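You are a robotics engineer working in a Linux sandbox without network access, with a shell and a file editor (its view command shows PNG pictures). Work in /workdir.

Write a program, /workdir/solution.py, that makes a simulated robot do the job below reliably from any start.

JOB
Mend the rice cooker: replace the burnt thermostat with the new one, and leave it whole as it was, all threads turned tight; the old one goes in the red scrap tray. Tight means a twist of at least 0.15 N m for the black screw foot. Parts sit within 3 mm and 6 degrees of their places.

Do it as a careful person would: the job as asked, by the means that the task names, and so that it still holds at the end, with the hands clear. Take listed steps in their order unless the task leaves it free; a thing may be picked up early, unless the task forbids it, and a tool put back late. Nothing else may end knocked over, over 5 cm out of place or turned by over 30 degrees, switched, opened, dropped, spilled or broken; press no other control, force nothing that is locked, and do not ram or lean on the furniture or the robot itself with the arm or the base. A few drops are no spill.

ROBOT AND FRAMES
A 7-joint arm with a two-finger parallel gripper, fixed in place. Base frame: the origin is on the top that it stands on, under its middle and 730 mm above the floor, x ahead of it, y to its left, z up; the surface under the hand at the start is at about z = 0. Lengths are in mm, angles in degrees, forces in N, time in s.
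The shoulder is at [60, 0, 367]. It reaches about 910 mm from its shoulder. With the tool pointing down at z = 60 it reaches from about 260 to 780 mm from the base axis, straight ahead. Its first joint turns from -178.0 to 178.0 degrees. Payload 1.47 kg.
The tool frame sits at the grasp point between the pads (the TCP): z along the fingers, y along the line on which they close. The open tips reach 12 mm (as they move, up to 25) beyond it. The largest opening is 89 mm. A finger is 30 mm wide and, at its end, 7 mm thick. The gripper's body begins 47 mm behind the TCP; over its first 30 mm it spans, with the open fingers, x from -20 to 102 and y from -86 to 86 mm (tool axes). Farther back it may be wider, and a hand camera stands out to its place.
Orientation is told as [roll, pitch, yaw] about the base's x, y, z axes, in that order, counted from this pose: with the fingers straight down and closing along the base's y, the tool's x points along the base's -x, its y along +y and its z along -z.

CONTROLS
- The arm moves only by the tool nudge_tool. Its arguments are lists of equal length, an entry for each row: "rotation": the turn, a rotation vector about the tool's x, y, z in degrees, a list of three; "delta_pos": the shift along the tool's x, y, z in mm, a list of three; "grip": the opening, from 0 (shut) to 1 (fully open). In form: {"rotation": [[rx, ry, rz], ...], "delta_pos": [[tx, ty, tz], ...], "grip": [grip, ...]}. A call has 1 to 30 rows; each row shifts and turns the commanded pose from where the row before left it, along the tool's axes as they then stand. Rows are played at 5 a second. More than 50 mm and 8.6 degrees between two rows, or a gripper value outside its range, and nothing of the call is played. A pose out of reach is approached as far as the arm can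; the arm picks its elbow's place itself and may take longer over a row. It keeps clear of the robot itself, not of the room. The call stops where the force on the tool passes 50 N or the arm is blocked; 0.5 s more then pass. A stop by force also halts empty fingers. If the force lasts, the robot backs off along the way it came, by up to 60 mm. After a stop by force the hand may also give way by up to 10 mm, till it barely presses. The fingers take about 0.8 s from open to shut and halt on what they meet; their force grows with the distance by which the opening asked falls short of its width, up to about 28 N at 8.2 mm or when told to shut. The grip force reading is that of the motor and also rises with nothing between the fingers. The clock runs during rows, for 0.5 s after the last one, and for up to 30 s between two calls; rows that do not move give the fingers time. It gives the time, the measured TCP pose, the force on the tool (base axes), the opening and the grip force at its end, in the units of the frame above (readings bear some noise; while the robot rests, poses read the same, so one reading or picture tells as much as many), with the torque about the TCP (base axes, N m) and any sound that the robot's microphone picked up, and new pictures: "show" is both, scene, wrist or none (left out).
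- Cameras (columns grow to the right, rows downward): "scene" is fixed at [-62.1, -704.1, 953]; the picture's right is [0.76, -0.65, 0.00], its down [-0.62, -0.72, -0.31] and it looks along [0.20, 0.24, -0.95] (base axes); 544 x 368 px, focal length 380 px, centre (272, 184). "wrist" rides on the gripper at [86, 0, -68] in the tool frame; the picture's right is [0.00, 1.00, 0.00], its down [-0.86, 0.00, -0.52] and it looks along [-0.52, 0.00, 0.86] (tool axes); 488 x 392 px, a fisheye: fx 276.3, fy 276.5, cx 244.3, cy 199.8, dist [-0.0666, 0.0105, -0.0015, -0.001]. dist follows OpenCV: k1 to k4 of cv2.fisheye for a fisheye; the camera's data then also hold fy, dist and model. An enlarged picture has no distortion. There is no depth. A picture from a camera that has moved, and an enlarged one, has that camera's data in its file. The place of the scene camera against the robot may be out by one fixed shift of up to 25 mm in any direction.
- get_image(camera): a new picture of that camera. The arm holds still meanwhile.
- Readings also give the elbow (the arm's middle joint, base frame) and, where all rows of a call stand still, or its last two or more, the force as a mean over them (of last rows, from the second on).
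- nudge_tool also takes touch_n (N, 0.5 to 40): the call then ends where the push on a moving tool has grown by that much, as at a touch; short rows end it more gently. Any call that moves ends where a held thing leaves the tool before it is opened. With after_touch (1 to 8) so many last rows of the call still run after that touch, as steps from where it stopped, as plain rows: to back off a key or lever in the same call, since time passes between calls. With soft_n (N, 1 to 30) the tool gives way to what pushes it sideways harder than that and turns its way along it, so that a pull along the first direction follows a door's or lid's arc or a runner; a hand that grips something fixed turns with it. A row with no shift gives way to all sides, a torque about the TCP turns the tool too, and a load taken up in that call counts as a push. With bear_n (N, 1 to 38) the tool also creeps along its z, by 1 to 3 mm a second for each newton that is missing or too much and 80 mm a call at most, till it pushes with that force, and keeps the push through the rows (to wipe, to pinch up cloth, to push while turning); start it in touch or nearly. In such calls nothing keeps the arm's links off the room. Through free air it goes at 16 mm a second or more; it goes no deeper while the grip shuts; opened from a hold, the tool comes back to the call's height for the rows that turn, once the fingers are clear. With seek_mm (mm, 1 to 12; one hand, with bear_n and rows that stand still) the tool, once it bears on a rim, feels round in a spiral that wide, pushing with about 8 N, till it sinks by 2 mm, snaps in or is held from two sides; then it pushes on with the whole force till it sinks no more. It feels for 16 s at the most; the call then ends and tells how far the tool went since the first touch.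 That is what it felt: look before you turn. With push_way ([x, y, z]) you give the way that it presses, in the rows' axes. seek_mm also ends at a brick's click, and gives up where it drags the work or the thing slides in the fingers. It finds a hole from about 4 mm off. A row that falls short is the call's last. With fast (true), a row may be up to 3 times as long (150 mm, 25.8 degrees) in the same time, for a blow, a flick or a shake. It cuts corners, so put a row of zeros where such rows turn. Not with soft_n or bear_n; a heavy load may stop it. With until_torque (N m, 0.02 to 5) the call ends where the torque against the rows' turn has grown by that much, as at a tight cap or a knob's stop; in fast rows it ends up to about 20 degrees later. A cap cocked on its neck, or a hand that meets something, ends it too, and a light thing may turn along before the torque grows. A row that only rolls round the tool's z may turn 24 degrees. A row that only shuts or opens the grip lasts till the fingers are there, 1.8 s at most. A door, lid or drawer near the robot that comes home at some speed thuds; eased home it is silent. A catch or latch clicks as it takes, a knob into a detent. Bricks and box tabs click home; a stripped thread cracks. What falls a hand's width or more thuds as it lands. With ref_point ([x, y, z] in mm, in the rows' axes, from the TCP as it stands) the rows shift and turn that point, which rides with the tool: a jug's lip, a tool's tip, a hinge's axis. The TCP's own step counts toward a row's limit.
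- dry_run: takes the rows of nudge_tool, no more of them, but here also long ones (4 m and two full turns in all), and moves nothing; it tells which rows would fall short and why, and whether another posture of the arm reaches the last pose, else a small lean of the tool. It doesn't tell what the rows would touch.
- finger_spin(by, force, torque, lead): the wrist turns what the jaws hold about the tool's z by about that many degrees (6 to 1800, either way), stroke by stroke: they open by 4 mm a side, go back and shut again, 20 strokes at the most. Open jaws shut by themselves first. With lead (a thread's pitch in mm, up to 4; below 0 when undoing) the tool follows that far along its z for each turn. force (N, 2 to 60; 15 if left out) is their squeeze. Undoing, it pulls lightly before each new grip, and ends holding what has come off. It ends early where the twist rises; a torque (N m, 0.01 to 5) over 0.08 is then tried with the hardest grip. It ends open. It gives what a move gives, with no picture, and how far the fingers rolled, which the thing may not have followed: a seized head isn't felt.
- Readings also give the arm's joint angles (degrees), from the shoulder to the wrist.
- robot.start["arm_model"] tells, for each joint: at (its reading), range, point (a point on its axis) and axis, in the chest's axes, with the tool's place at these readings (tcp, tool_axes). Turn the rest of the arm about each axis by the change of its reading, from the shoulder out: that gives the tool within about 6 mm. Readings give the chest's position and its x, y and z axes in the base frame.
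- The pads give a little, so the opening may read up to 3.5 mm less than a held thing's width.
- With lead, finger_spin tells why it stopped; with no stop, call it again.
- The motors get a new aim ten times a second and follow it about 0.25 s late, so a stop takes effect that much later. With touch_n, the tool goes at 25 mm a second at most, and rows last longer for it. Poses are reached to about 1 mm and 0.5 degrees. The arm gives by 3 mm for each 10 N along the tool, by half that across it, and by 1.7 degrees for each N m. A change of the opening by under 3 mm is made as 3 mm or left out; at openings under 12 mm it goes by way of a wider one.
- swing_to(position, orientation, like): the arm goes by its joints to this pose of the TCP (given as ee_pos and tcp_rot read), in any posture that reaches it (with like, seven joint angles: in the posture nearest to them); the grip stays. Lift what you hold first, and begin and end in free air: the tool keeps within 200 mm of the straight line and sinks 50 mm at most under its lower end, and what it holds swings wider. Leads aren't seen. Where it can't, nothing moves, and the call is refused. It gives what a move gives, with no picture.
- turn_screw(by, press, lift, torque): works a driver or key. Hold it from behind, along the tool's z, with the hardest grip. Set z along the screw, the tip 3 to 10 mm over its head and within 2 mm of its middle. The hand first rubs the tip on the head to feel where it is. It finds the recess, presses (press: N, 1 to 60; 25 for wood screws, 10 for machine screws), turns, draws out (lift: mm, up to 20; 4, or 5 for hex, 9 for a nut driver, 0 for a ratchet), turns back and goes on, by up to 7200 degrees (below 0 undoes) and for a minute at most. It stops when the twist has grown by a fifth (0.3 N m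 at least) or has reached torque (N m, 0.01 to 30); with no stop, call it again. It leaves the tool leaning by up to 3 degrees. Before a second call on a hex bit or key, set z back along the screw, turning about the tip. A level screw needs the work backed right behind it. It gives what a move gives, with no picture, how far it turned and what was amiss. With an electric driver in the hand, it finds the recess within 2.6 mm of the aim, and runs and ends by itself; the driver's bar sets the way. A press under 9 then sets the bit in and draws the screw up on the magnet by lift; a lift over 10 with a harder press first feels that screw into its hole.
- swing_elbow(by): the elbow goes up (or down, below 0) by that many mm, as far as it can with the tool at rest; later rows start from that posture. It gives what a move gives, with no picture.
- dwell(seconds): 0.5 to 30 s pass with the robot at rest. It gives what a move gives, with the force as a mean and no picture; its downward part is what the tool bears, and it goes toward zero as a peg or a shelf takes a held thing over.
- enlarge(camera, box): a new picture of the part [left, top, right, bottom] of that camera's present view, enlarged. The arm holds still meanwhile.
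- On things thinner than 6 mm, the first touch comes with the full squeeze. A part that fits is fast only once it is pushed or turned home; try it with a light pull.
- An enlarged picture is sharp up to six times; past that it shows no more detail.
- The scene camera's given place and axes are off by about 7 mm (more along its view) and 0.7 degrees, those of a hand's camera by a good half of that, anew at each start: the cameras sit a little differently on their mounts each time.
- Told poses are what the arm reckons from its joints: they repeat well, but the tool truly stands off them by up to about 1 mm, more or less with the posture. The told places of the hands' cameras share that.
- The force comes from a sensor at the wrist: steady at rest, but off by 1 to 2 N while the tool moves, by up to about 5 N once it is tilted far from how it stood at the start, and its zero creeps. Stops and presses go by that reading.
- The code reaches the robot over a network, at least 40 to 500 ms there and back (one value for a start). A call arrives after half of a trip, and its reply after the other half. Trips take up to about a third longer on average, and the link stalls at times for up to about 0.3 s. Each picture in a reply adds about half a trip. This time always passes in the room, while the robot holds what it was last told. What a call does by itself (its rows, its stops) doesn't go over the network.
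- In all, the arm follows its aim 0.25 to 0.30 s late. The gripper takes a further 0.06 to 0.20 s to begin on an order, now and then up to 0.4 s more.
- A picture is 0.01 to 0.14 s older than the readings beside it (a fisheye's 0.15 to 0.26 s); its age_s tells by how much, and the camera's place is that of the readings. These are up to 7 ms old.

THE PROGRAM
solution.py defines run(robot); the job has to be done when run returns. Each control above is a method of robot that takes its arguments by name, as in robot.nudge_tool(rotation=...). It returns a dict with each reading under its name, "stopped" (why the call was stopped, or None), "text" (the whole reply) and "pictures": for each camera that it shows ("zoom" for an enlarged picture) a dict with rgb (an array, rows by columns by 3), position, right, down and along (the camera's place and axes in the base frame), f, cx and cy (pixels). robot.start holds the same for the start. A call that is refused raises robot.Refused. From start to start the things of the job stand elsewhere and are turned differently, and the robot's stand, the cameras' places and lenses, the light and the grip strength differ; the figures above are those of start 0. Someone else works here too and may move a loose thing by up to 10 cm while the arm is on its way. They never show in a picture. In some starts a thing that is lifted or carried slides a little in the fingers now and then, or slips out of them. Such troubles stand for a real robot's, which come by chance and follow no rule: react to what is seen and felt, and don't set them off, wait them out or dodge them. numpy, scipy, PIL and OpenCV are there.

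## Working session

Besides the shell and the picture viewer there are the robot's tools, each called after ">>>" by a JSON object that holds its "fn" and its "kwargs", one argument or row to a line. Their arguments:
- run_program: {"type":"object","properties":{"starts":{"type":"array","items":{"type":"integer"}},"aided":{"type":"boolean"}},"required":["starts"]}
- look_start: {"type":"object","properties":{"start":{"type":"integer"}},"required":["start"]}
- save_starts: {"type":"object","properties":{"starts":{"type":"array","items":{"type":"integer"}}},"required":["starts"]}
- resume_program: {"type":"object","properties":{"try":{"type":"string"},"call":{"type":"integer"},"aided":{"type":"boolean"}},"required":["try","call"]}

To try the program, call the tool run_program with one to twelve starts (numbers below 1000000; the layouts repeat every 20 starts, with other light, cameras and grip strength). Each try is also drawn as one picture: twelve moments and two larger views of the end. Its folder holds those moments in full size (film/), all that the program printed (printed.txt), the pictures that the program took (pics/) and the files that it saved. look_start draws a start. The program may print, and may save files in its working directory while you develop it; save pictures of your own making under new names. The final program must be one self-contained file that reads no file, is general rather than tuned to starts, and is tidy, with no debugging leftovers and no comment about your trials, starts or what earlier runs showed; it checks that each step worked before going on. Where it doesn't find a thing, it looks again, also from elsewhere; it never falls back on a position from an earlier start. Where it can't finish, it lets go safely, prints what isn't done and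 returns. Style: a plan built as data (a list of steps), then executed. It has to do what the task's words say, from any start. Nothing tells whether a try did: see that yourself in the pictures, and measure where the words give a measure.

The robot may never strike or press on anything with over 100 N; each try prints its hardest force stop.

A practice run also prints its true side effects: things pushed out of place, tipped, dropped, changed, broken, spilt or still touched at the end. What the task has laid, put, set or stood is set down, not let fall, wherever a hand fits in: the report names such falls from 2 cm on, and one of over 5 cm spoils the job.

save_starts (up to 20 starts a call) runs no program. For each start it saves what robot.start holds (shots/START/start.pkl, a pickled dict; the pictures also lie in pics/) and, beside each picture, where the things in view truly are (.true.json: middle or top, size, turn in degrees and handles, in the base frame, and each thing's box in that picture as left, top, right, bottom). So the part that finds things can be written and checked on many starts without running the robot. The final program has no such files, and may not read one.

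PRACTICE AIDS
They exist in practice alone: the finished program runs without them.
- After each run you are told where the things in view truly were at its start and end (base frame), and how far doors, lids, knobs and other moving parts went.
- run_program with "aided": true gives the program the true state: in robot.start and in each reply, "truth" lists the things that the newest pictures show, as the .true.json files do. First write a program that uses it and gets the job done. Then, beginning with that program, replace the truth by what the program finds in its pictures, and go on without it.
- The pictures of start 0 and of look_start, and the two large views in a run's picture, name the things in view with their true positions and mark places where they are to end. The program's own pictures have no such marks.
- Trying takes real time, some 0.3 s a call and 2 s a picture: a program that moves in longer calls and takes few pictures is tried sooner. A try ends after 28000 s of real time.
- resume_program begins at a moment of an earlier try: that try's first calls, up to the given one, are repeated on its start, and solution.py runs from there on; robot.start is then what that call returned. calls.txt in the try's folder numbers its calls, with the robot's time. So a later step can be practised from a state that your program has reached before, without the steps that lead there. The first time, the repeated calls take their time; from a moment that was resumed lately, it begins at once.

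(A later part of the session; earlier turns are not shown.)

View /workdir/runs/058_start322/film.png

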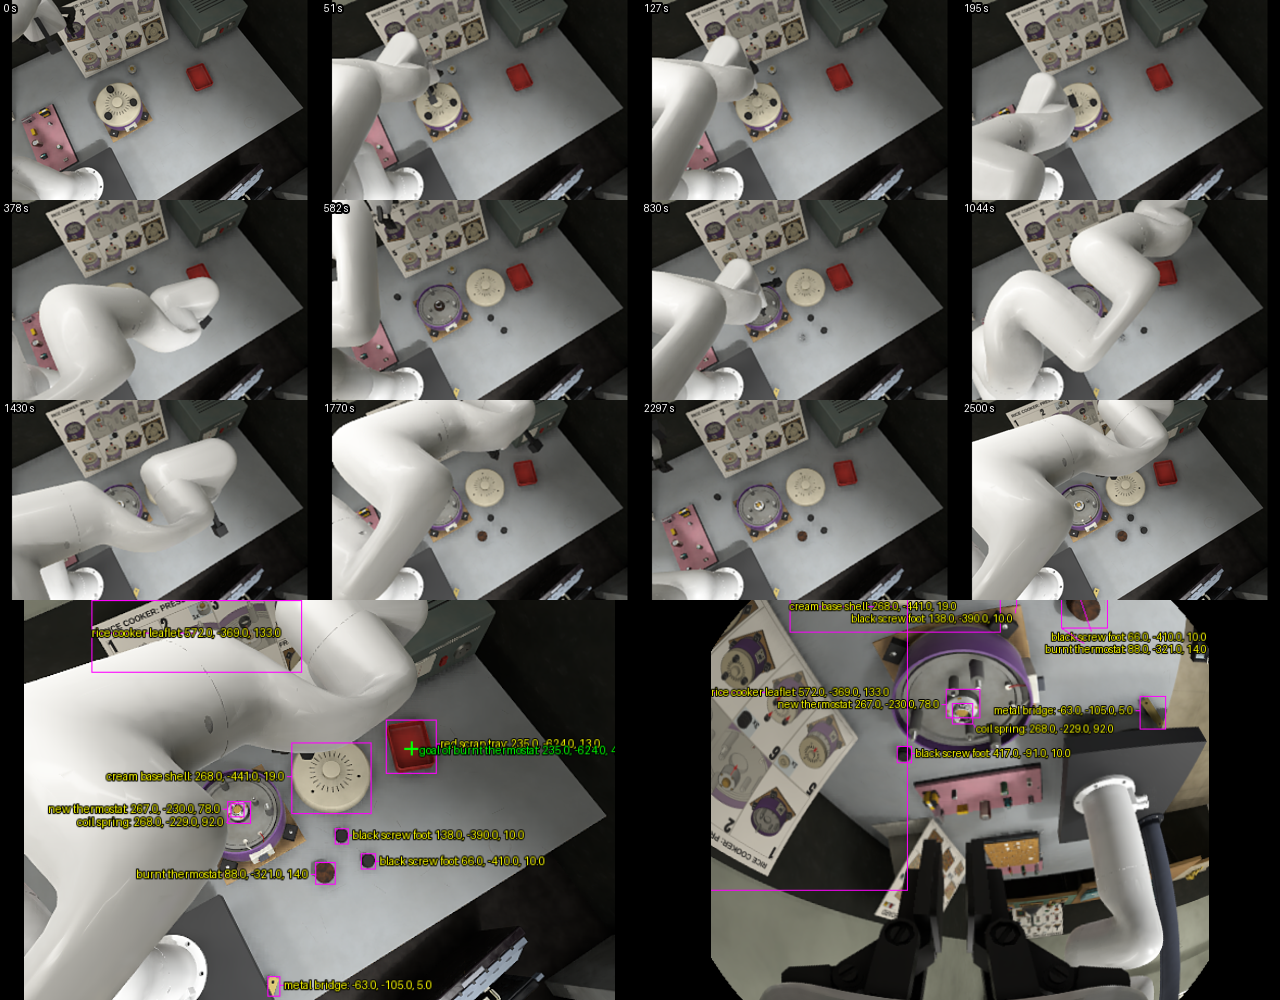

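```bash
cd /workdir; grep -v '^   #' runs/058_start329/log.txt | awk '/LET GO at 68/{f=1} f' | grep -E 'bridge.* ok |!!|CRAMPED|> (pick|make|scrap|drag)|SPOT' | cut -c1-180; grep -A8 '> drag' runs/058_start329/log.txt | tail -32 | cut -c1-170; grep -h -E 'SEE .* bridge.* ok ' runs/0[2-5]*/log.txt | awk '{print $8}' | sort -n | awk '{a[NR]=$1} END{print NR; for(i=NR-30;i<=NR;i++) printf "%s ",a[i]; print ""}'; cat dev/pic.py | head -30
```

```text
!! clip_on bridge: LET GO at 68 from the middle, z 179
  SEE sight bridge #523 share 0.74 red 0.65 ok [312.77 -430.93 0.00] yaw -0.3 lean 0.0 
  SEE sight bridge #525 share 0.89 red 0.66 ok [312.64 -431.11 0.00] yaw -0.3 lean 0.0 
!! clip_on bridge: the hand can't get at it
 > make_room ['bridge']
  SEE sight_fallen bridge #537 share 0.79 red 0.63 ok [313.19 -431.57 -0.03] yaw -0.2 lean 1.4 
 > drag ['bridge']
!! clip_on bridge: it lay where the fingers can't get round it
 > make_room ['bridge']
  SEE sight bridge-inv #574 share 0.63 red 0.73 ok [312.20 -430.45 0.00] yaw -0.8 lean 0.0 
  SEE sight bridge-inv #585 share 0.63 red 0.73 ok [313.02 -430.81 0.00] yaw -0.4 lean 0.0 
  SEE sight bridge-inv #587 share 0.78 red 0.70 ok [313.38 -431.78 0.00] yaw -0.3 lean 0.0 
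!! clip_on bridge: the hand can't get at it
 > make_room ['bridge']
  SEE sight_fallen bridge #595 share 0.87 red 0.70 ok [312.38 -431.01 3.32] yaw 179.5 lean 14.0 
 > drag ['bridge']
!! clip_on bridge: it lay where the fingers can't get round it
 > make_room ['bridge']
  SEE sight_fallen bridge-lean0 #708 share 0.99 red 0.71 ok [311.24 -433.83 1.57] yaw -0.1 lean 20.4 
 > drag ['bridge']
!! clip_on bridge: it lay where the fingers can't get round it
 > make_room ['bridge']
  SEE sight bridge-inv #743 share 0.66 red 0.72 ok [310.60 -429.78 0.00] yaw -0.1 lean 0.0 
  SEE sight bridge #778 share 0.65 red 0.84 ok [312.43 -431.02 0.00] yaw 0.1 lean 0.0 
  SEE sight bridge-inv #780 share 0.90 red 0.77 ok [310.09 -430.48 0.00] yaw -0.3 lean 0.0 
!! clip_on bridge: the hand can't get at it
!! FAILED clip_on bridge
!! cpu 529
   #341 nudge n1 t584 p[292.5 -324.9 131.0] r[-0.3 0.0 -90.3] F[0.4 -0.2 0.4] Tz-0.01 w0.0 g22.9 j3 16 j7 -140   
   #342 nudge n1 t585 p[292.5 -324.8 131.0] r[-0.3 0.0 -90.3] F[0.3 -0.2 0.4] Tz-0.02 w10.0 g0.0 j3 16 j7 -140   
--
 > drag ['bridge']
   #538 nudge n1 t926 p[312.0 -431.6 220.4] r[-0.2 0.0 -164.9] F[0.4 0.0 0.6] Tz-0.02 w0.0 g20.1 j3 -19 j7 -79   
   #539 nudge n14 t930 p[312.3 -443.2 179.9] r[0.1 -28.2 89.5] F[0.3 0.0 0.2] Tz0.02 w0.0 g20.3 j3 -28 j7 10   
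   #540 nudge n6 t932 p[312.2 -442.3 56.0] r[0.0 -28.1 89.7] F[0.6 -0.3 -0.1] Tz0.02 w0.0 g20.2 j3 -24 j7 6   
   #541 nudge n22 t935 p[312.6 -442.6 35.7] r[0.1 -28.1 89.7] F[0.4 -0.3 0.8] Tz0.03 w0.0 g22.2 j3 -23 j7 6 {'touch_n': 3.0} stopped in row 16: the force on the tool chan
   #542 nudge n9 t936 p[312.1 -442.7 35.6] r[0.1 -28.1 89.6] F[0.1 -0.2 1.0] Tz0.02 w0.0 g22.1 j3 -23 j7 6 {'touch_n': 3.0} stopped in row 3: the force on the tool change
   #543 nudge n30 t943 p[313.0 -466.5 28.9] r[0.0 -28.4 89.7] F[0.4 4.4 8.1] Tz0.02 w0.0 g20.9 j3 -22 j7 7 {'bear_n': 4, 'touch_n': 10}  
!! clip_on bridge: it lay where the fingers can't get round it
 > recover []
--
 > drag ['bridge']
   #596 nudge n1 t1027 p[312.8 -432.4 219.8] r[0.4 0.0 120.5] F[0.5 -0.3 0.3] Tz-0.02 w0.0 g20.9 j3 34 j7 9   
   #597 nudge n4 t1029 p[319.6 -441.9 179.3] r[0.1 -28.0 134.9] F[0.5 -0.7 0.5] Tz-0.03 w0.0 g21.3 j3 30 j7 2   
   #598 nudge n6 t1031 p[318.5 -442.5 58.2] r[0.1 -27.9 134.9] F[0.5 -0.6 0.2] Tz-0.03 w0.0 g20.7 j3 26 j7 4   
   #599 nudge n22 t1034 p[319.3 -442.1 37.4] r[0.1 -27.9 134.9] F[0.6 -0.6 0.8] Tz-0.02 w0.0 g20.9 j3 25 j7 4 {'touch_n': 3.0} stopped in row 16: the force on the tool ch
   #600 nudge n8 t1036 p[319.3 -443.7 37.2] r[0.1 -27.9 134.9] F[0.2 -0.5 1.8] Tz-0.01 w0.0 g20.6 j3 25 j7 4 {'touch_n': 3.0} stopped in row 4: the force on the tool chan
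   #601 nudge n30 t1042 p[315.4 -467.3 28.7] r[-0.1 -28.0 135.0] F[0.2 2.9 6.2] Tz-0.02 w0.0 g20.3 j3 24 j7 1 {'bear_n': 4, 'touch_n': 10}  
!! clip_on bridge: it lay where the fingers can't get round it
 > recover []
--
 > drag ['bridge']
   #709 nudge n1 t1257 p[306.9 -457.1 221.1] r[-0.1 0.0 43.4] F[0.4 -0.1 0.5] Tz-0.03 w0.0 g21.7 j3 -34 j7 65   
   #710 nudge n11 t1260 p[316.9 -437.5 181.4] r[-0.1 -28.2 120.2] F[0.3 0.0 0.7] Tz0.0 w0.0 g22.2 j3 -18 j7 -7   
   #711 nudge n5 t1262 p[315.8 -438.3 65.6] r[0.0 -27.9 120.2] F[0.4 -0.4 0.1] Tz-0.02 w0.0 g22.5 j3 -16 j7 -8   
   #712 nudge n22 t1267 p[316.7 -438.7 37.4] r[0.0 -27.9 120.2] F[0.2 -0.4 2.1] Tz-0.01 w0.0 g21.5 j3 -15 j7 -8 {'touch_n': 3.0} stopped in row 22: the force on the tool 
   #713 nudge n4 t1268 p[316.7 -438.6 37.4] r[0.0 -27.9 120.2] F[0.3 -0.2 2.4] Tz0.0 w0.0 g21.7 j3 -15 j7 -8 {'touch_n': 3.0} stopped in row 4: the force on the tool chan
   #714 nudge n30 t1275 p[315.4 -463.2 28.7] r[-0.2 -28.1 120.3] F[0.6 3.4 6.6] Tz-0.01 w0.0 g21.8 j3 -15 j7 -8 {'bear_n': 4, 'touch_n': 10}  
!! clip_on bridge: it lay where the fingers can't get round it
 > recover []
464
0.84 0.88 0.93 0.94 0.96 0.96 1.08 1.32 1.33 1.33 1.34 1.34 1.35 1.36 1.41 1.43 1.44 1.45 1.46 1.48 1.48 1.49 1.49 1.51 1.54 1.66 1.72 1.93 1.96 2.00 2.02 
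import glob,re,sys,os
def picmap(run):
    d=f'/workdir/runs/{run}'
    fs=sorted(glob.glob(d+'/pics/*.png'),key=lambda f:int(os.path.basename(f).split('_')[0]))
    fs=[f for f in fs if not os.path.basename(f).startswith('000_')]
    ns=[int(m.group(1)) for m in re.finditer(r'#(\d+) (enlarge|get_image)',open(d+'/log.txt').read())]
    assert 0<=len(fs)-len(ns)<=1,(len(fs),len(ns))
    return dict(zip(ns[::-1],fs[::-1]))
if __name__=='__main__':
    m=picmap(sys.argv[1]); print(' '.join(m[int(n)] for n in sys.argv[2:]))
```

```bash
cd /workdir; grep -E 'SEE .* bridge.* ok ' runs/0[2-5]*/log.txt | awk '$9>0.9' | sed 's/runs\///; s/\/log.txt//' | cut -c1-165
```

```text
044_start243:  SEE sight bridge-side #46 share 0.67 red 1.08 ok [711.59 -225.36 0.00] yaw 173.2 lean 0.0 
047_start302:  SEE sight bridge-side #285 share 0.63 red 1.49 ok [218.98 -636.42 0.00] yaw 171.1 lean 0.0 TRUE [32.0, -125.0, 5.0] z0 0.0 yaw -145.0 tilt 180
047_start302:  SEE sight bridge-side #397 share 0.62 red 1.49 ok [218.77 -636.32 0.00] yaw 171.1 lean 0.0 TRUE [32.0, -125.0, 5.0] z0 0.0 yaw -145.0 tilt 180
047_start302:  SEE sight_fallen bridge-side #496 share 0.66 red 1.66 ok [239.17 -554.36 4.34] yaw -8.8 lean 4.4 TRUE [32.0, -125.0, 5.0] z0 0.0 yaw -145.0 tilt 180
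047_start302:  SEE sight_fallen bridge-side #749 share 0.67 red 1.72 ok [224.50 -631.72 23.50] yaw 170.6 lean 0.0 TRUE [32.0, -125.0, 5.0] z0 0.0 yaw -145.0 tilt 180
047_start302:  SEE sight_fallen bridge-side #859 share 0.70 red 1.96 ok [239.12 -555.70 5.71] yaw -9.3 lean 6.7 TRUE [32.0, -125.0, 5.0] z0 0.0 yaw -145.0 tilt 180
047_start302:  SEE sight_fallen bridge-side #968 share 0.79 red 2.02 ok [237.83 -556.93 3.64] yaw -10.0 lean 4.0 TRUE [32.0, -125.0, 5.0] z0 0.0 yaw -145.0 tilt 180
047_start302:  SEE sight_fallen bridge-side #1080 share 0.74 red 2.00 ok [240.62 -565.09 36.40] yaw -10.9 lean 9.3 TRUE [32.0, -125.0, 5.0] z0 0.0 yaw -145.0 tilt 18
047_start302:  SEE sight bridge-side #1131 share 0.63 red 1.48 ok [232.96 -646.88 0.00] yaw 169.3 lean 0.0 TRUE [32.0, -125.0, 5.0] z0 0.0 yaw -145.0 tilt 180
047_start302:  SEE sight bridge-side #1154 share 0.63 red 1.51 ok [217.61 -640.34 0.00] yaw 169.5 lean 0.0 TRUE [32.0, -125.0, 5.0] z0 0.0 yaw -145.0 tilt 180
047_start302:  SEE sight_fallen bridge-side #1193 share 0.83 red 1.93 ok [238.27 -559.45 5.69] yaw -10.8 lean 4.3 TRUE [32.0, -125.0, 5.0] z0 0.0 yaw -145.0 tilt 180
047_start304:  SEE sight bridge-side #719 share 0.63 red 1.33 ok [261.68 -583.04 0.00] yaw 160.8 lean 0.0 TRUE [240.0, -321.0, 82.0] z0 72.0 yaw -107.0 tilt 50
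047_start306:  SEE sight bridge-side #510 share 0.65 red 1.34 ok [101.27 -762.51 0.00] yaw 175.3 lean 0.0 TRUE [215.0, -330.0, 88.0] z0 70.0 yaw 51.0 tilt 110
047_start306:  SEE sight bridge-side #627 share 0.63 red 1.32 ok [100.49 -762.29 0.00] yaw 175.4 lean 0.0 TRUE [215.0, -330.0, 88.0] z0 70.0 yaw 51.0 tilt 110
047_start306:  SEE sight bridge-side #632 share 0.62 red 1.45 ok [100.29 -763.23 0.00] yaw 175.4 lean 0.0 TRUE [215.0, -330.0, 88.0] z0 70.0 yaw 51.0 tilt 110
047_start306:  SEE sight bridge #666 share 0.64 red 1.48 ok [94.82 -765.69 0.00] yaw 175.3 lean 0.0 TRUE [215.0, -330.0, 88.0] z0 70.0 yaw 51.0 tilt 110
047_start306:  SEE sight bridge-side #747 share 0.62 red 1.33 ok [105.74 -762.94 0.00] yaw 175.4 lean 0.0 TRUE [215.0, -330.0, 88.0] z0 70.0 yaw 51.0 tilt 110
047_start306:  SEE sight bridge #895 share 0.63 red 1.46 ok [97.01 -765.79 0.00] yaw 175.4 lean 0.0 TRUE [215.0, -330.0, 88.0] z0 70.0 yaw 51.0 tilt 110
047_start306:  SEE sight bridge-side #981 share 0.64 red 1.34 ok [102.94 -762.59 0.00] yaw 175.4 lean 0.0 TRUE [215.0, -330.0, 88.0] z0 70.0 yaw 51.0 tilt 110
047_start306:  SEE sight bridge-side #986 share 0.65 red 1.43 ok [104.11 -762.87 0.00] yaw 175.3 lean 0.0 TRUE [215.0, -330.0, 88.0] z0 70.0 yaw 51.0 tilt 110
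047_start306:  SEE sight bridge-side #1098 share 0.62 red 1.36 ok [97.61 -762.61 0.00] yaw 175.5 lean 0.0 TRUE [215.0, -330.0, 88.0] z0 70.0 yaw 51.0 tilt 110
047_start306:  SEE sight bridge-side #1104 share 0.63 red 1.44 ok [104.01 -763.47 0.00] yaw 175.4 lean 0.0 TRUE [215.0, -330.0, 88.0] z0 70.0 yaw 51.0 tilt 110
047_start308:  SEE sight bridge-side #326 share 0.74 red 0.93 ok [60.85 -478.68 0.00] yaw -92.7 lean 0.0 TRUE [225.0, -300.0, 90.0] z0 78.0 yaw 10.0 tilt 38
047_start308:  SEE sight bridge-side #442 share 0.69 red 0.96 ok [60.67 -480.22 0.00] yaw -92.6 lean 0.0 TRUE [225.0, -300.0, 90.0] z0 78.0 yaw 10.0 tilt 38
047_start308:  SEE sight bridge-side #679 share 0.69 red 0.94 ok [60.80 -480.87 0.00] yaw -92.6 lean 0.0 TRUE [225.0, -300.0, 90.0] z0 78.0 yaw 10.0 tilt 38
047_start308:  SEE sight bridge-side #821 share 0.67 red 0.96 ok [60.73 -480.39 0.00] yaw -92.6 lean 0.0 TRUE [226.0, -301.0, 88.0] z0 72.0 yaw 4.0 tilt 46
058_start322:  SEE sight bridge-side #399 share 0.63 red 1.41 ok [232.78 -636.52 0.00] yaw 172.3 lean 0.0 TRUE [-63.0, -105.0, 5.0] z0 0.0 yaw -49.0 tilt 180
058_start322:  SEE sight bridge-side #401 share 0.64 red 1.54 ok [224.88 -631.26 0.00] yaw 172.2 lean 0.0 TRUE [-63.0, -105.0, 5.0] z0 0.0 yaw -49.0 tilt 180
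058_start322:  SEE sight bridge-side #1045 share 0.65 red 1.35 ok [224.62 -673.92 0.00] yaw 160.0 lean 0.0 TRUE [-63.0, -105.0, 5.0] z0 0.0 yaw -49.0 tilt 180
```

```bash
cd /workdir && ls src dev && wc -l src/* && cat src/00_head.py src/30_arm.py
```

```text
dev:
b_over.py
base.py
build.sh
cal.py
check.py
debug.py
drops.py
e1.py
e2.py
f.sh
fallen.py
holes.py
lg.py
lib.py
m2.py
m3.py
maps.py
mont.py
pic.py
resume.py
resume_many.py
stress.py
stress_shell.py
sub.py
sv.py
t_cooker.py
x_drop.py
x_post.py
x_seek.py

src:
00_head.py
10_view.py
20_fit.py
25_shapes.py
30_arm.py
40_bench.py
50_job.py
   76 src/00_head.py
  164 src/10_view.py
  212 src/20_fit.py
  244 src/25_shapes.py
  299 src/30_arm.py
   56 src/40_bench.py
  850 src/50_job.py
 1901 total
"""Replaces the burnt thermostat of an upturned rice cooker. Lengths are in mm, angles in degrees, forces in N.

The hand camera is first calibrated on the vent slots of the base shell. Every part is then found by fitting its
edges to a fresh picture, set down by touch, and looked at again before the next step of PLAN begins.
"""
import contextlib
import itertools
import math
from collections import namedtuple
from dataclasses import dataclass, replace

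import cv2
import numpy as np
from scipy import ndimage
from scipy.optimize import least_squares
from scipy.spatial.transform import Rotation

PLAN = [
    ("survey", "bench"),
    ("take_off", "foot 1"),
    ("take_off", "foot 2"),
    ("take_off", "foot 3"),
    ("take_off", "shell"),
    ("take_off", "bridge"),
    ("take_off", "spring"),
    ("scrap", "burnt thermostat"),
    ("put_in", "new thermostat"),
    ("put_in", "spring"),
    ("clip_on", "bridge"),
    ("put_in", "shell"),
    ("screw_on", "foot 1"),
    ("screw_on", "foot 2"),
    ("screw_on", "foot 3"),
    ("scrap", "burnt thermostat"),
]
ATTEMPTS = 7

# The robot.
SHOULDER = np.array([60.0, 0.0, 367.0])
ARM_LENGTH = 632.0      # shoulder to wrist, short of a full stretch
WRIST_OFFSET = 76.0     # from the wrist's bend to the tool's axis
WRIST_TO_TCP = 247.0
NEAREST = 215.0         # least distance of the hand from the first joint's axis ...
NEAREST_TIPS = 165.0    # ... and of its fingers when they lean inward
STRETCHED = 540.0       # a distance from that axis at which the elbow swings freely
STAND_HALF_WIDTH = 170.0
ROLL_RANGE = 155.0
STROKE_END = 143.0      # wrist roll at either end of a screwing stroke
FULL_OPENING = 88.7
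PAD_DEPTH = 18.0        # how far past the TCP the pads bear on a part
NARROW_GAP = 6.0        # how much wider than a part the fingers open where room is short
DRAG = 30.0             # how far a part is dragged that the fingers can't get round
FISHEYE_RADIUS = 262
GLARE = 240             # pixel value from which colours wash out
STIFFNESS = 3.3         # N for each mm that the arm gives along the tool
TRAVEL_HEIGHT = 180.0
SWING_HEIGHT = 260.0
SURVEY_HEIGHT = 330.0
GRASP_TILTS = (0, 12, 18, 24, 30, 36, 42, -15, -28)
BACKWARD_TILT = -30.0   # as far as the hand can lean at the table with its camera beneath

# The cooker, upside down in its cradle, and the tray.
CRADLE_PLATE = 6.0
CLAMP_TOP = 30.0
THERMOSTAT_SEAT = 64.0
HEATER_PLATE = 72.0
SPRING_SEAT = 86.0
BRIDGE_SEAT = 99.0
SHELL_SEAT = 89.0
FOOT_SEAT = 112.0
STUD_CIRCLE = 60.0
CLEAR_OF_COOKER = 150.0
THREAD_PITCH = 1.0
SEATING_PLAY = 1.8
TIGHT = 0.27            # N m
TRAY_FLOOR = 4.0


# ---------------------------------------------------------------- the arm


class Trouble(Exception):
    """A step went wrong in a way that another attempt may mend."""


class OutOfReach(Trouble):
    """The joints ran out of travel on the way."""


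Stance = namedtuple("Stance", "place face tilt", defaults=[0.0])


def attitude(face, tilt=0.0):
    """Tool axes with the camera side toward `face` and the fingers leaning `tilt` that way."""
    return turn("z", face) @ turn("y", -tilt) @ np.diag([1.0, -1.0, -1.0])


def face_and_tilt(axes):
    return math.degrees(math.atan2(axes[0, 1], -axes[1, 1])), math.degrees(math.asin(axes[2, 0]))


def tool_pose(reading):
    axes = Rotation.from_euler("xyz", reading["tcp_rot"], degrees=True).as_matrix()
    return Pose(reading["ee_pos"], axes @ attitude(180))


def bearing(point):
    return math.degrees(math.atan2(point[1] - SHOULDER[1], point[0] - SHOULDER[0]))


def overhead(point):
    """The nearest place over which the hand can stand high up."""
    return SHOULDER + np.clip(apart(point, SHOULDER), 300, 600) * heading(bearing(point))


def wrist_roll(stance):
    return wrap(bearing(stance.place) - stance.face)


def fingertip(opening):
    """How far the tips reach past the TCP; the finger links swing them forward as they shut."""
    return math.sqrt(55.0 ** 2 - (opening / 2 - 8.9) ** 2) - 30.0


def reachable(stance):
    """Whether the arm gets there with some stretch and some wrist roll to spare."""
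    along = attitude(stance.face, stance.tilt)[:, 2]
    to_shoulder = SHOULDER - (stance.place - WRIST_TO_TCP * along)
    ahead = to_shoulder @ along
    aside = np.linalg.norm(to_shoulder - ahead * along) - WRIST_OFFSET
    return (math.hypot(ahead, aside) < ARM_LENGTH and abs(wrist_roll(stance)) < ROLL_RANGE
            and apart(stance.place, SHOULDER) > NEAREST_TIPS and apart(stance.place - 100 * along, SHOULDER) > NEAREST)


def hand_boxes(opening):
    """The fingers, their links and the gripper's body as boxes (low, high) in the tool frame."""
    inner, tip = opening / 2 - 0.8, fingertip(opening)
    side = [([-16.5, inner, tip - 16], [16.5, inner + 9.5, tip + 1]),
            ([-16.5, inner, tip - 42], [16.5, inner + 16, tip - 12]),
            ([-19, inner, tip - 62], [19, inner + 34, tip - 36]),
            ([-20, inner - 20, -75], [20, inner + 42, tip - 56])]
    mirrored = [([low[0], -high[1], low[2]], [high[0], -low[1], high[2]]) for low, high in side]
    return side + mirrored + [([-25, -56, -100], [33, 56, -47])]


def hand_points(opening, wrist=False):
    """Points on the underside of everything from the fingertips up to the flange, or on up the wrist."""
    camera, socket = ([33, -20, -100], [104, 20, -47]), ([-72, -22, -150], [-42, 22, -77])
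    boxes = hand_boxes(opening) + [camera, socket, ([-42, -52, -200], [42, 52, -77])]
    boxes += [([-60, -y, -320], [60, y, z]) for y, z in ((50, -140), (90, -200), (110, -260), (90, -320)) if wrist]
    return np.array([(x, y, high[2]) for low, high in boxes
                     for x in np.linspace(low[0], high[0], 7) for y in np.linspace(low[1], high[1], 4)])


def corners(low, high):
    return np.array(list(itertools.product(*zip(low, high))), float)


class Arm:
    """Moves the tool between base-frame poses and watches what it holds."""

    def __init__(self, robot):
        self.robot = robot
        self.now = robot.start
        self.aim = self.tool
        self.opening = FULL_OPENING
        self.held = None
        self.heard = ""
        self.mount = np.zeros(6)

    @property
    def tool(self):
        return tool_pose(self.now)

    @property
    def stance(self):
        return Stance(self.aim.place, *face_and_tilt(self.aim.axes))

    @property
    def roll(self):
        return self.now["joint angles"][6]

    @property
    def push(self):
        """The upward force on the tool."""
        return self.now.get("mean force", self.now["ft_force"])[2]

    def grips(self, width):
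        return self.now["gripper_force"] > 6 and -4.5 < self.now["grip_width"] - width < 2.5

    def play(self, poses, **options):
        """Runs through the poses, a row each. Returns why it ended early, or None."""
        for first in range(0, len(poses), 30):
            chunk = poses[first:first + 30]
            rows = [before.inverse() @ after for before, after in zip([self.aim] + chunk, chunk)]
            self.now = self.robot.nudge_tool(
                rotation=[Rotation.from_matrix(row.axes).as_rotvec(degrees=True).round(5).tolist() for row in rows],
                delta_pos=[row.place.round(5).tolist() for row in rows],
                grip=[min(1.0, self.opening / FULL_OPENING)] * len(rows), **options)
            self.heard += " ".join(text for text in self.now["text"].splitlines() if text.startswith("heard"))
            ended = self.now["stopped"] or ("out of reach" if "out of reach" in self.now["text"] else None)
            self.aim = self.tool if ended else chunk[-1]
            if self.held and not self.grips(self.held):
                width, self.held = self.held, None
                self.rest(4)
                if not self.grips(width):
                    raise Trouble("it slipped out of the fingers")
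                self.held = width
            if ended:
                return ended
        return None

    def rest(self, rows=2):
        self.play([self.aim] * rows)

    def path(self, goal, pace):
        """Poses along the straight way there, bent round the robot's own column."""
        start = self.stance
        level = bearing(start.place) - self.roll
        face0 = level + wrap(start.face - level)
        swing = bearing(start.place) + wrap(bearing(goal.place) - bearing(start.place))
        face1 = swing + wrap(goal.face - swing)
        askew = Rotation.from_matrix(attitude(face0, start.tilt).T @ self.aim.axes).as_rotvec()
        fine = np.linspace(start.place, goal.place, 61)
        out = fine[:, :2] - SHOULDER[:2]
        radius = np.linalg.norm(out, axis=1)
        least = min(NEAREST + 40, radius[0], radius[-1])
        fine[:, :2] = SHOULDER[:2] + out * (np.maximum(radius, least) / radius)[:, None]
        run = np.concatenate([[0], np.cumsum(np.linalg.norm(np.diff(fine, axis=0), axis=1) + 1e-9)])
        swept = math.hypot(face1 - face0, goal.tilt - start.tilt) + math.degrees(np.linalg.norm(askew))
        rows = max(1, math.ceil(run[-1] / pace), math.ceil(swept / 8))
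        return [Pose([np.interp(k * run[-1], run, fine[:, i]) for i in range(3)],
                     attitude(face0 + k * (face1 - face0), start.tilt + k * (goal.tilt - start.tilt))
                     @ Rotation.from_rotvec(askew * (1 - k)).as_matrix()) for k in np.arange(1, rows + 1) / rows]

    def go(self, goal, pace=40.0, wait=0):
        """A move through free air."""
        poses = self.path(goal, pace)
        ended = self.play(poses + poses[-1:] * wait)
        if ended:
            raise (OutOfReach if ended == "out of reach" else Trouble)(f"the arm didn't get there ({ended})")
        if np.linalg.norm(self.tool.place - self.aim.place) > 1.8:
            self.aim = Pose(self.tool.place, self.aim.axes)

    def settle(self, goal):
        """Comes down to a stance. The joints stick, so a miss is made up for by coming in the same way again."""
        end = Pose(goal.place, attitude(goal.face, goal.tilt))
        run_up = np.array([0, 0, 7]) + 2.5 * heading(bearing(goal.place) + 90)
        for _ in range(3):
            poses = self.path(goal._replace(place=goal.place + run_up), 25.0)
            if self.play(poses + [end.moved(k * run_up) for k in (1, 0.5, 0, 0)]):
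                raise Trouble("the hand met something")
            miss = end.inverse() @ self.tool
            skew = Rotation.from_matrix(miss.axes).magnitude()
            if np.hypot(*miss.place[:2]) < 0.5 and abs(miss.place[2]) < 1 and skew < 0.009:
                break
            self.aim = self.tool

    def rise(self, z):
        if self.aim.place[2] < z - 1:
            self.go(self.stance._replace(place=at(self.aim.place, z)))

    def climb(self, z):
        """Rises toward that height, as far as the joints allow."""
        self.shift([0, 0, max(1, z - self.aim.place[2])])

    def square_up(self):
        """Wrist rolls make the elbow wander sideways; this swings it back over the arm's plane."""
        self.climb(SWING_HEIGHT)
        joints, roll = self.now["joint angles"], float(np.clip(self.roll, -120, 120))
        orientation = np.add(self.now["tcp_rot"], [0, 0, wrist_roll(self.stance) - roll])
        with contextlib.suppress(self.robot.Refused):
            self.now = self.robot.swing_to(position=self.now["ee_pos"], orientation=wrap(orientation).tolist(),
                                           like=[bearing(self.aim.place), 0, 0, joints[3], 0, abs(joints[5]), roll])
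            self.aim = self.tool

    def lift_elbow(self):
        """Does the same with the tool at rest, for which the arm has to stand high and well stretched."""
        self.climb(SURVEY_HEIGHT)
        here, out = self.stance, bearing(self.aim.place)
        self.go(Stance(at(SHOULDER + STRETCHED * heading(out), SURVEY_HEIGHT), out, here.tilt))
        for _ in range(3):
            self.now = self.robot.swing_elbow(by=150)
        self.aim = self.tool
        self.go(here._replace(face=out))

    def cross(self, goal, height):
        """Up, across and down."""
        self.rise(height)
        if height > goal.place[2]:
            self.go(goal._replace(place=at(goal.place, height)))
        self.go(goal, wait=2)

    def travel(self, goal, height=TRAVEL_HEIGHT):
        """Crosses the bench, minding the elbow."""
        height = max(height, goal.place[2])
        if not self.held and abs(self.now["joint angles"][2]) > 45:
            self.square_up()
        try:
            self.cross(goal, height)
        except OutOfReach:
            self.lift_elbow()
            self.cross(goal, height)

    def shift(self, by, pace=40.0, wait=0, **options):
        rows = max(1, math.ceil(np.linalg.norm(by) / pace))
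        poses = [self.aim.moved(np.array(by) * k / rows) for k in range(1, rows + 1)]
        return self.play(poses + poses[-1:] * wait, **options)

    def lower(self, z, pace=1.5):
        """Sinks toward that height; tells whether it came to stand on something before."""
        touched = math.inf
        while self.aim.place[2] > z + 0.2:
            if not self.shift([0, 0, z - self.aim.place[2]], pace, touch_n=3.0):
                return False
            if touched - self.tool.place[2] < 0.5:
                break
            touched, pace = self.tool.place[2], 1.5
        return touched < math.inf

    def seek(self):
        """Feels round for the hole that the held part stands beside, and gives way to any push that is left."""
        if not self.play([self.aim] * 2, bear_n=6, seek_mm=3):
            self.aim = self.tool.moved([0, 0, -self.push / STIFFNESS])
            self.unload()
            self.shift(at(self.now["ft_force"], 0) / (2 * STIFFNESS))

    def unload(self):
        """Takes the push off the tool where it stands."""
        self.shift([0, 0, self.tool.place[2] - self.aim.place[2]])

    def spin(self, degrees, sink=0.0, pace=23.9, **options):
        """Rolls about the fingers' axis; positive is clockwise seen from above."""
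        rows = max(1, math.ceil(abs(degrees) / pace))
        return self.play([Pose(self.aim.place - [0, 0, sink * k], self.aim.axes @ turn("z", degrees * k))
                          for k in np.arange(1, rows + 1) / rows], **options)

    def jaws(self, opening):
        self.held, self.opening = None, opening
        self.rest(1)

    def gauge(self):
        """Shuts the fingers on a part that may turn between them; returns the width to grip it by."""
        self.jaws(0)
        self.rest(3)
        return max(7.0, self.now["grip_width"])

    def clasp(self, width):
        """Shuts the fingers on a part of that width."""
        self.jaws(max(0.0, width - 12))
        if not self.grips(width):
            self.rest(3)
        if not self.grips(width):
            raise Trouble("the fingers didn't close on it")
        self.held = width

    def wrist_lens(self):
        data = self.robot.start["pictures"]["wrist"]
        since = self.tool @ tool_pose(self.robot.start).inverse()
        moved = {key: since.axes @ data[key] for key in ("right", "down", "along")}
        return Lens({**data, **moved, "position": since.carry(data["position"])}, data["rgb"].shape[1::-1], self.mount)

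    def view(self, picture):
        return View(picture, self.mount, [self.tool.carry(corners(*box)) for box in hand_boxes(self.now["grip_width"])])

    def look(self):
        return self.view(self.robot.get_image(camera="wrist")["pictures"]["wrist"])

    def look_at(self, point, radius):
        """An enlarged picture of what lies within that radius of the point."""
        lens = self.wrist_lens()
        half = float(np.clip(radius * lens.pixels_per_mm(point), 42, 170))
        middle = np.clip(lens.project(point), half, lens.size - half)
        box = [int(v) for v in (*(middle - half), *(middle + half))]
        return self.view(self.robot.enlarge(camera="wrist", box=box)["pictures"]["zoom"])
```

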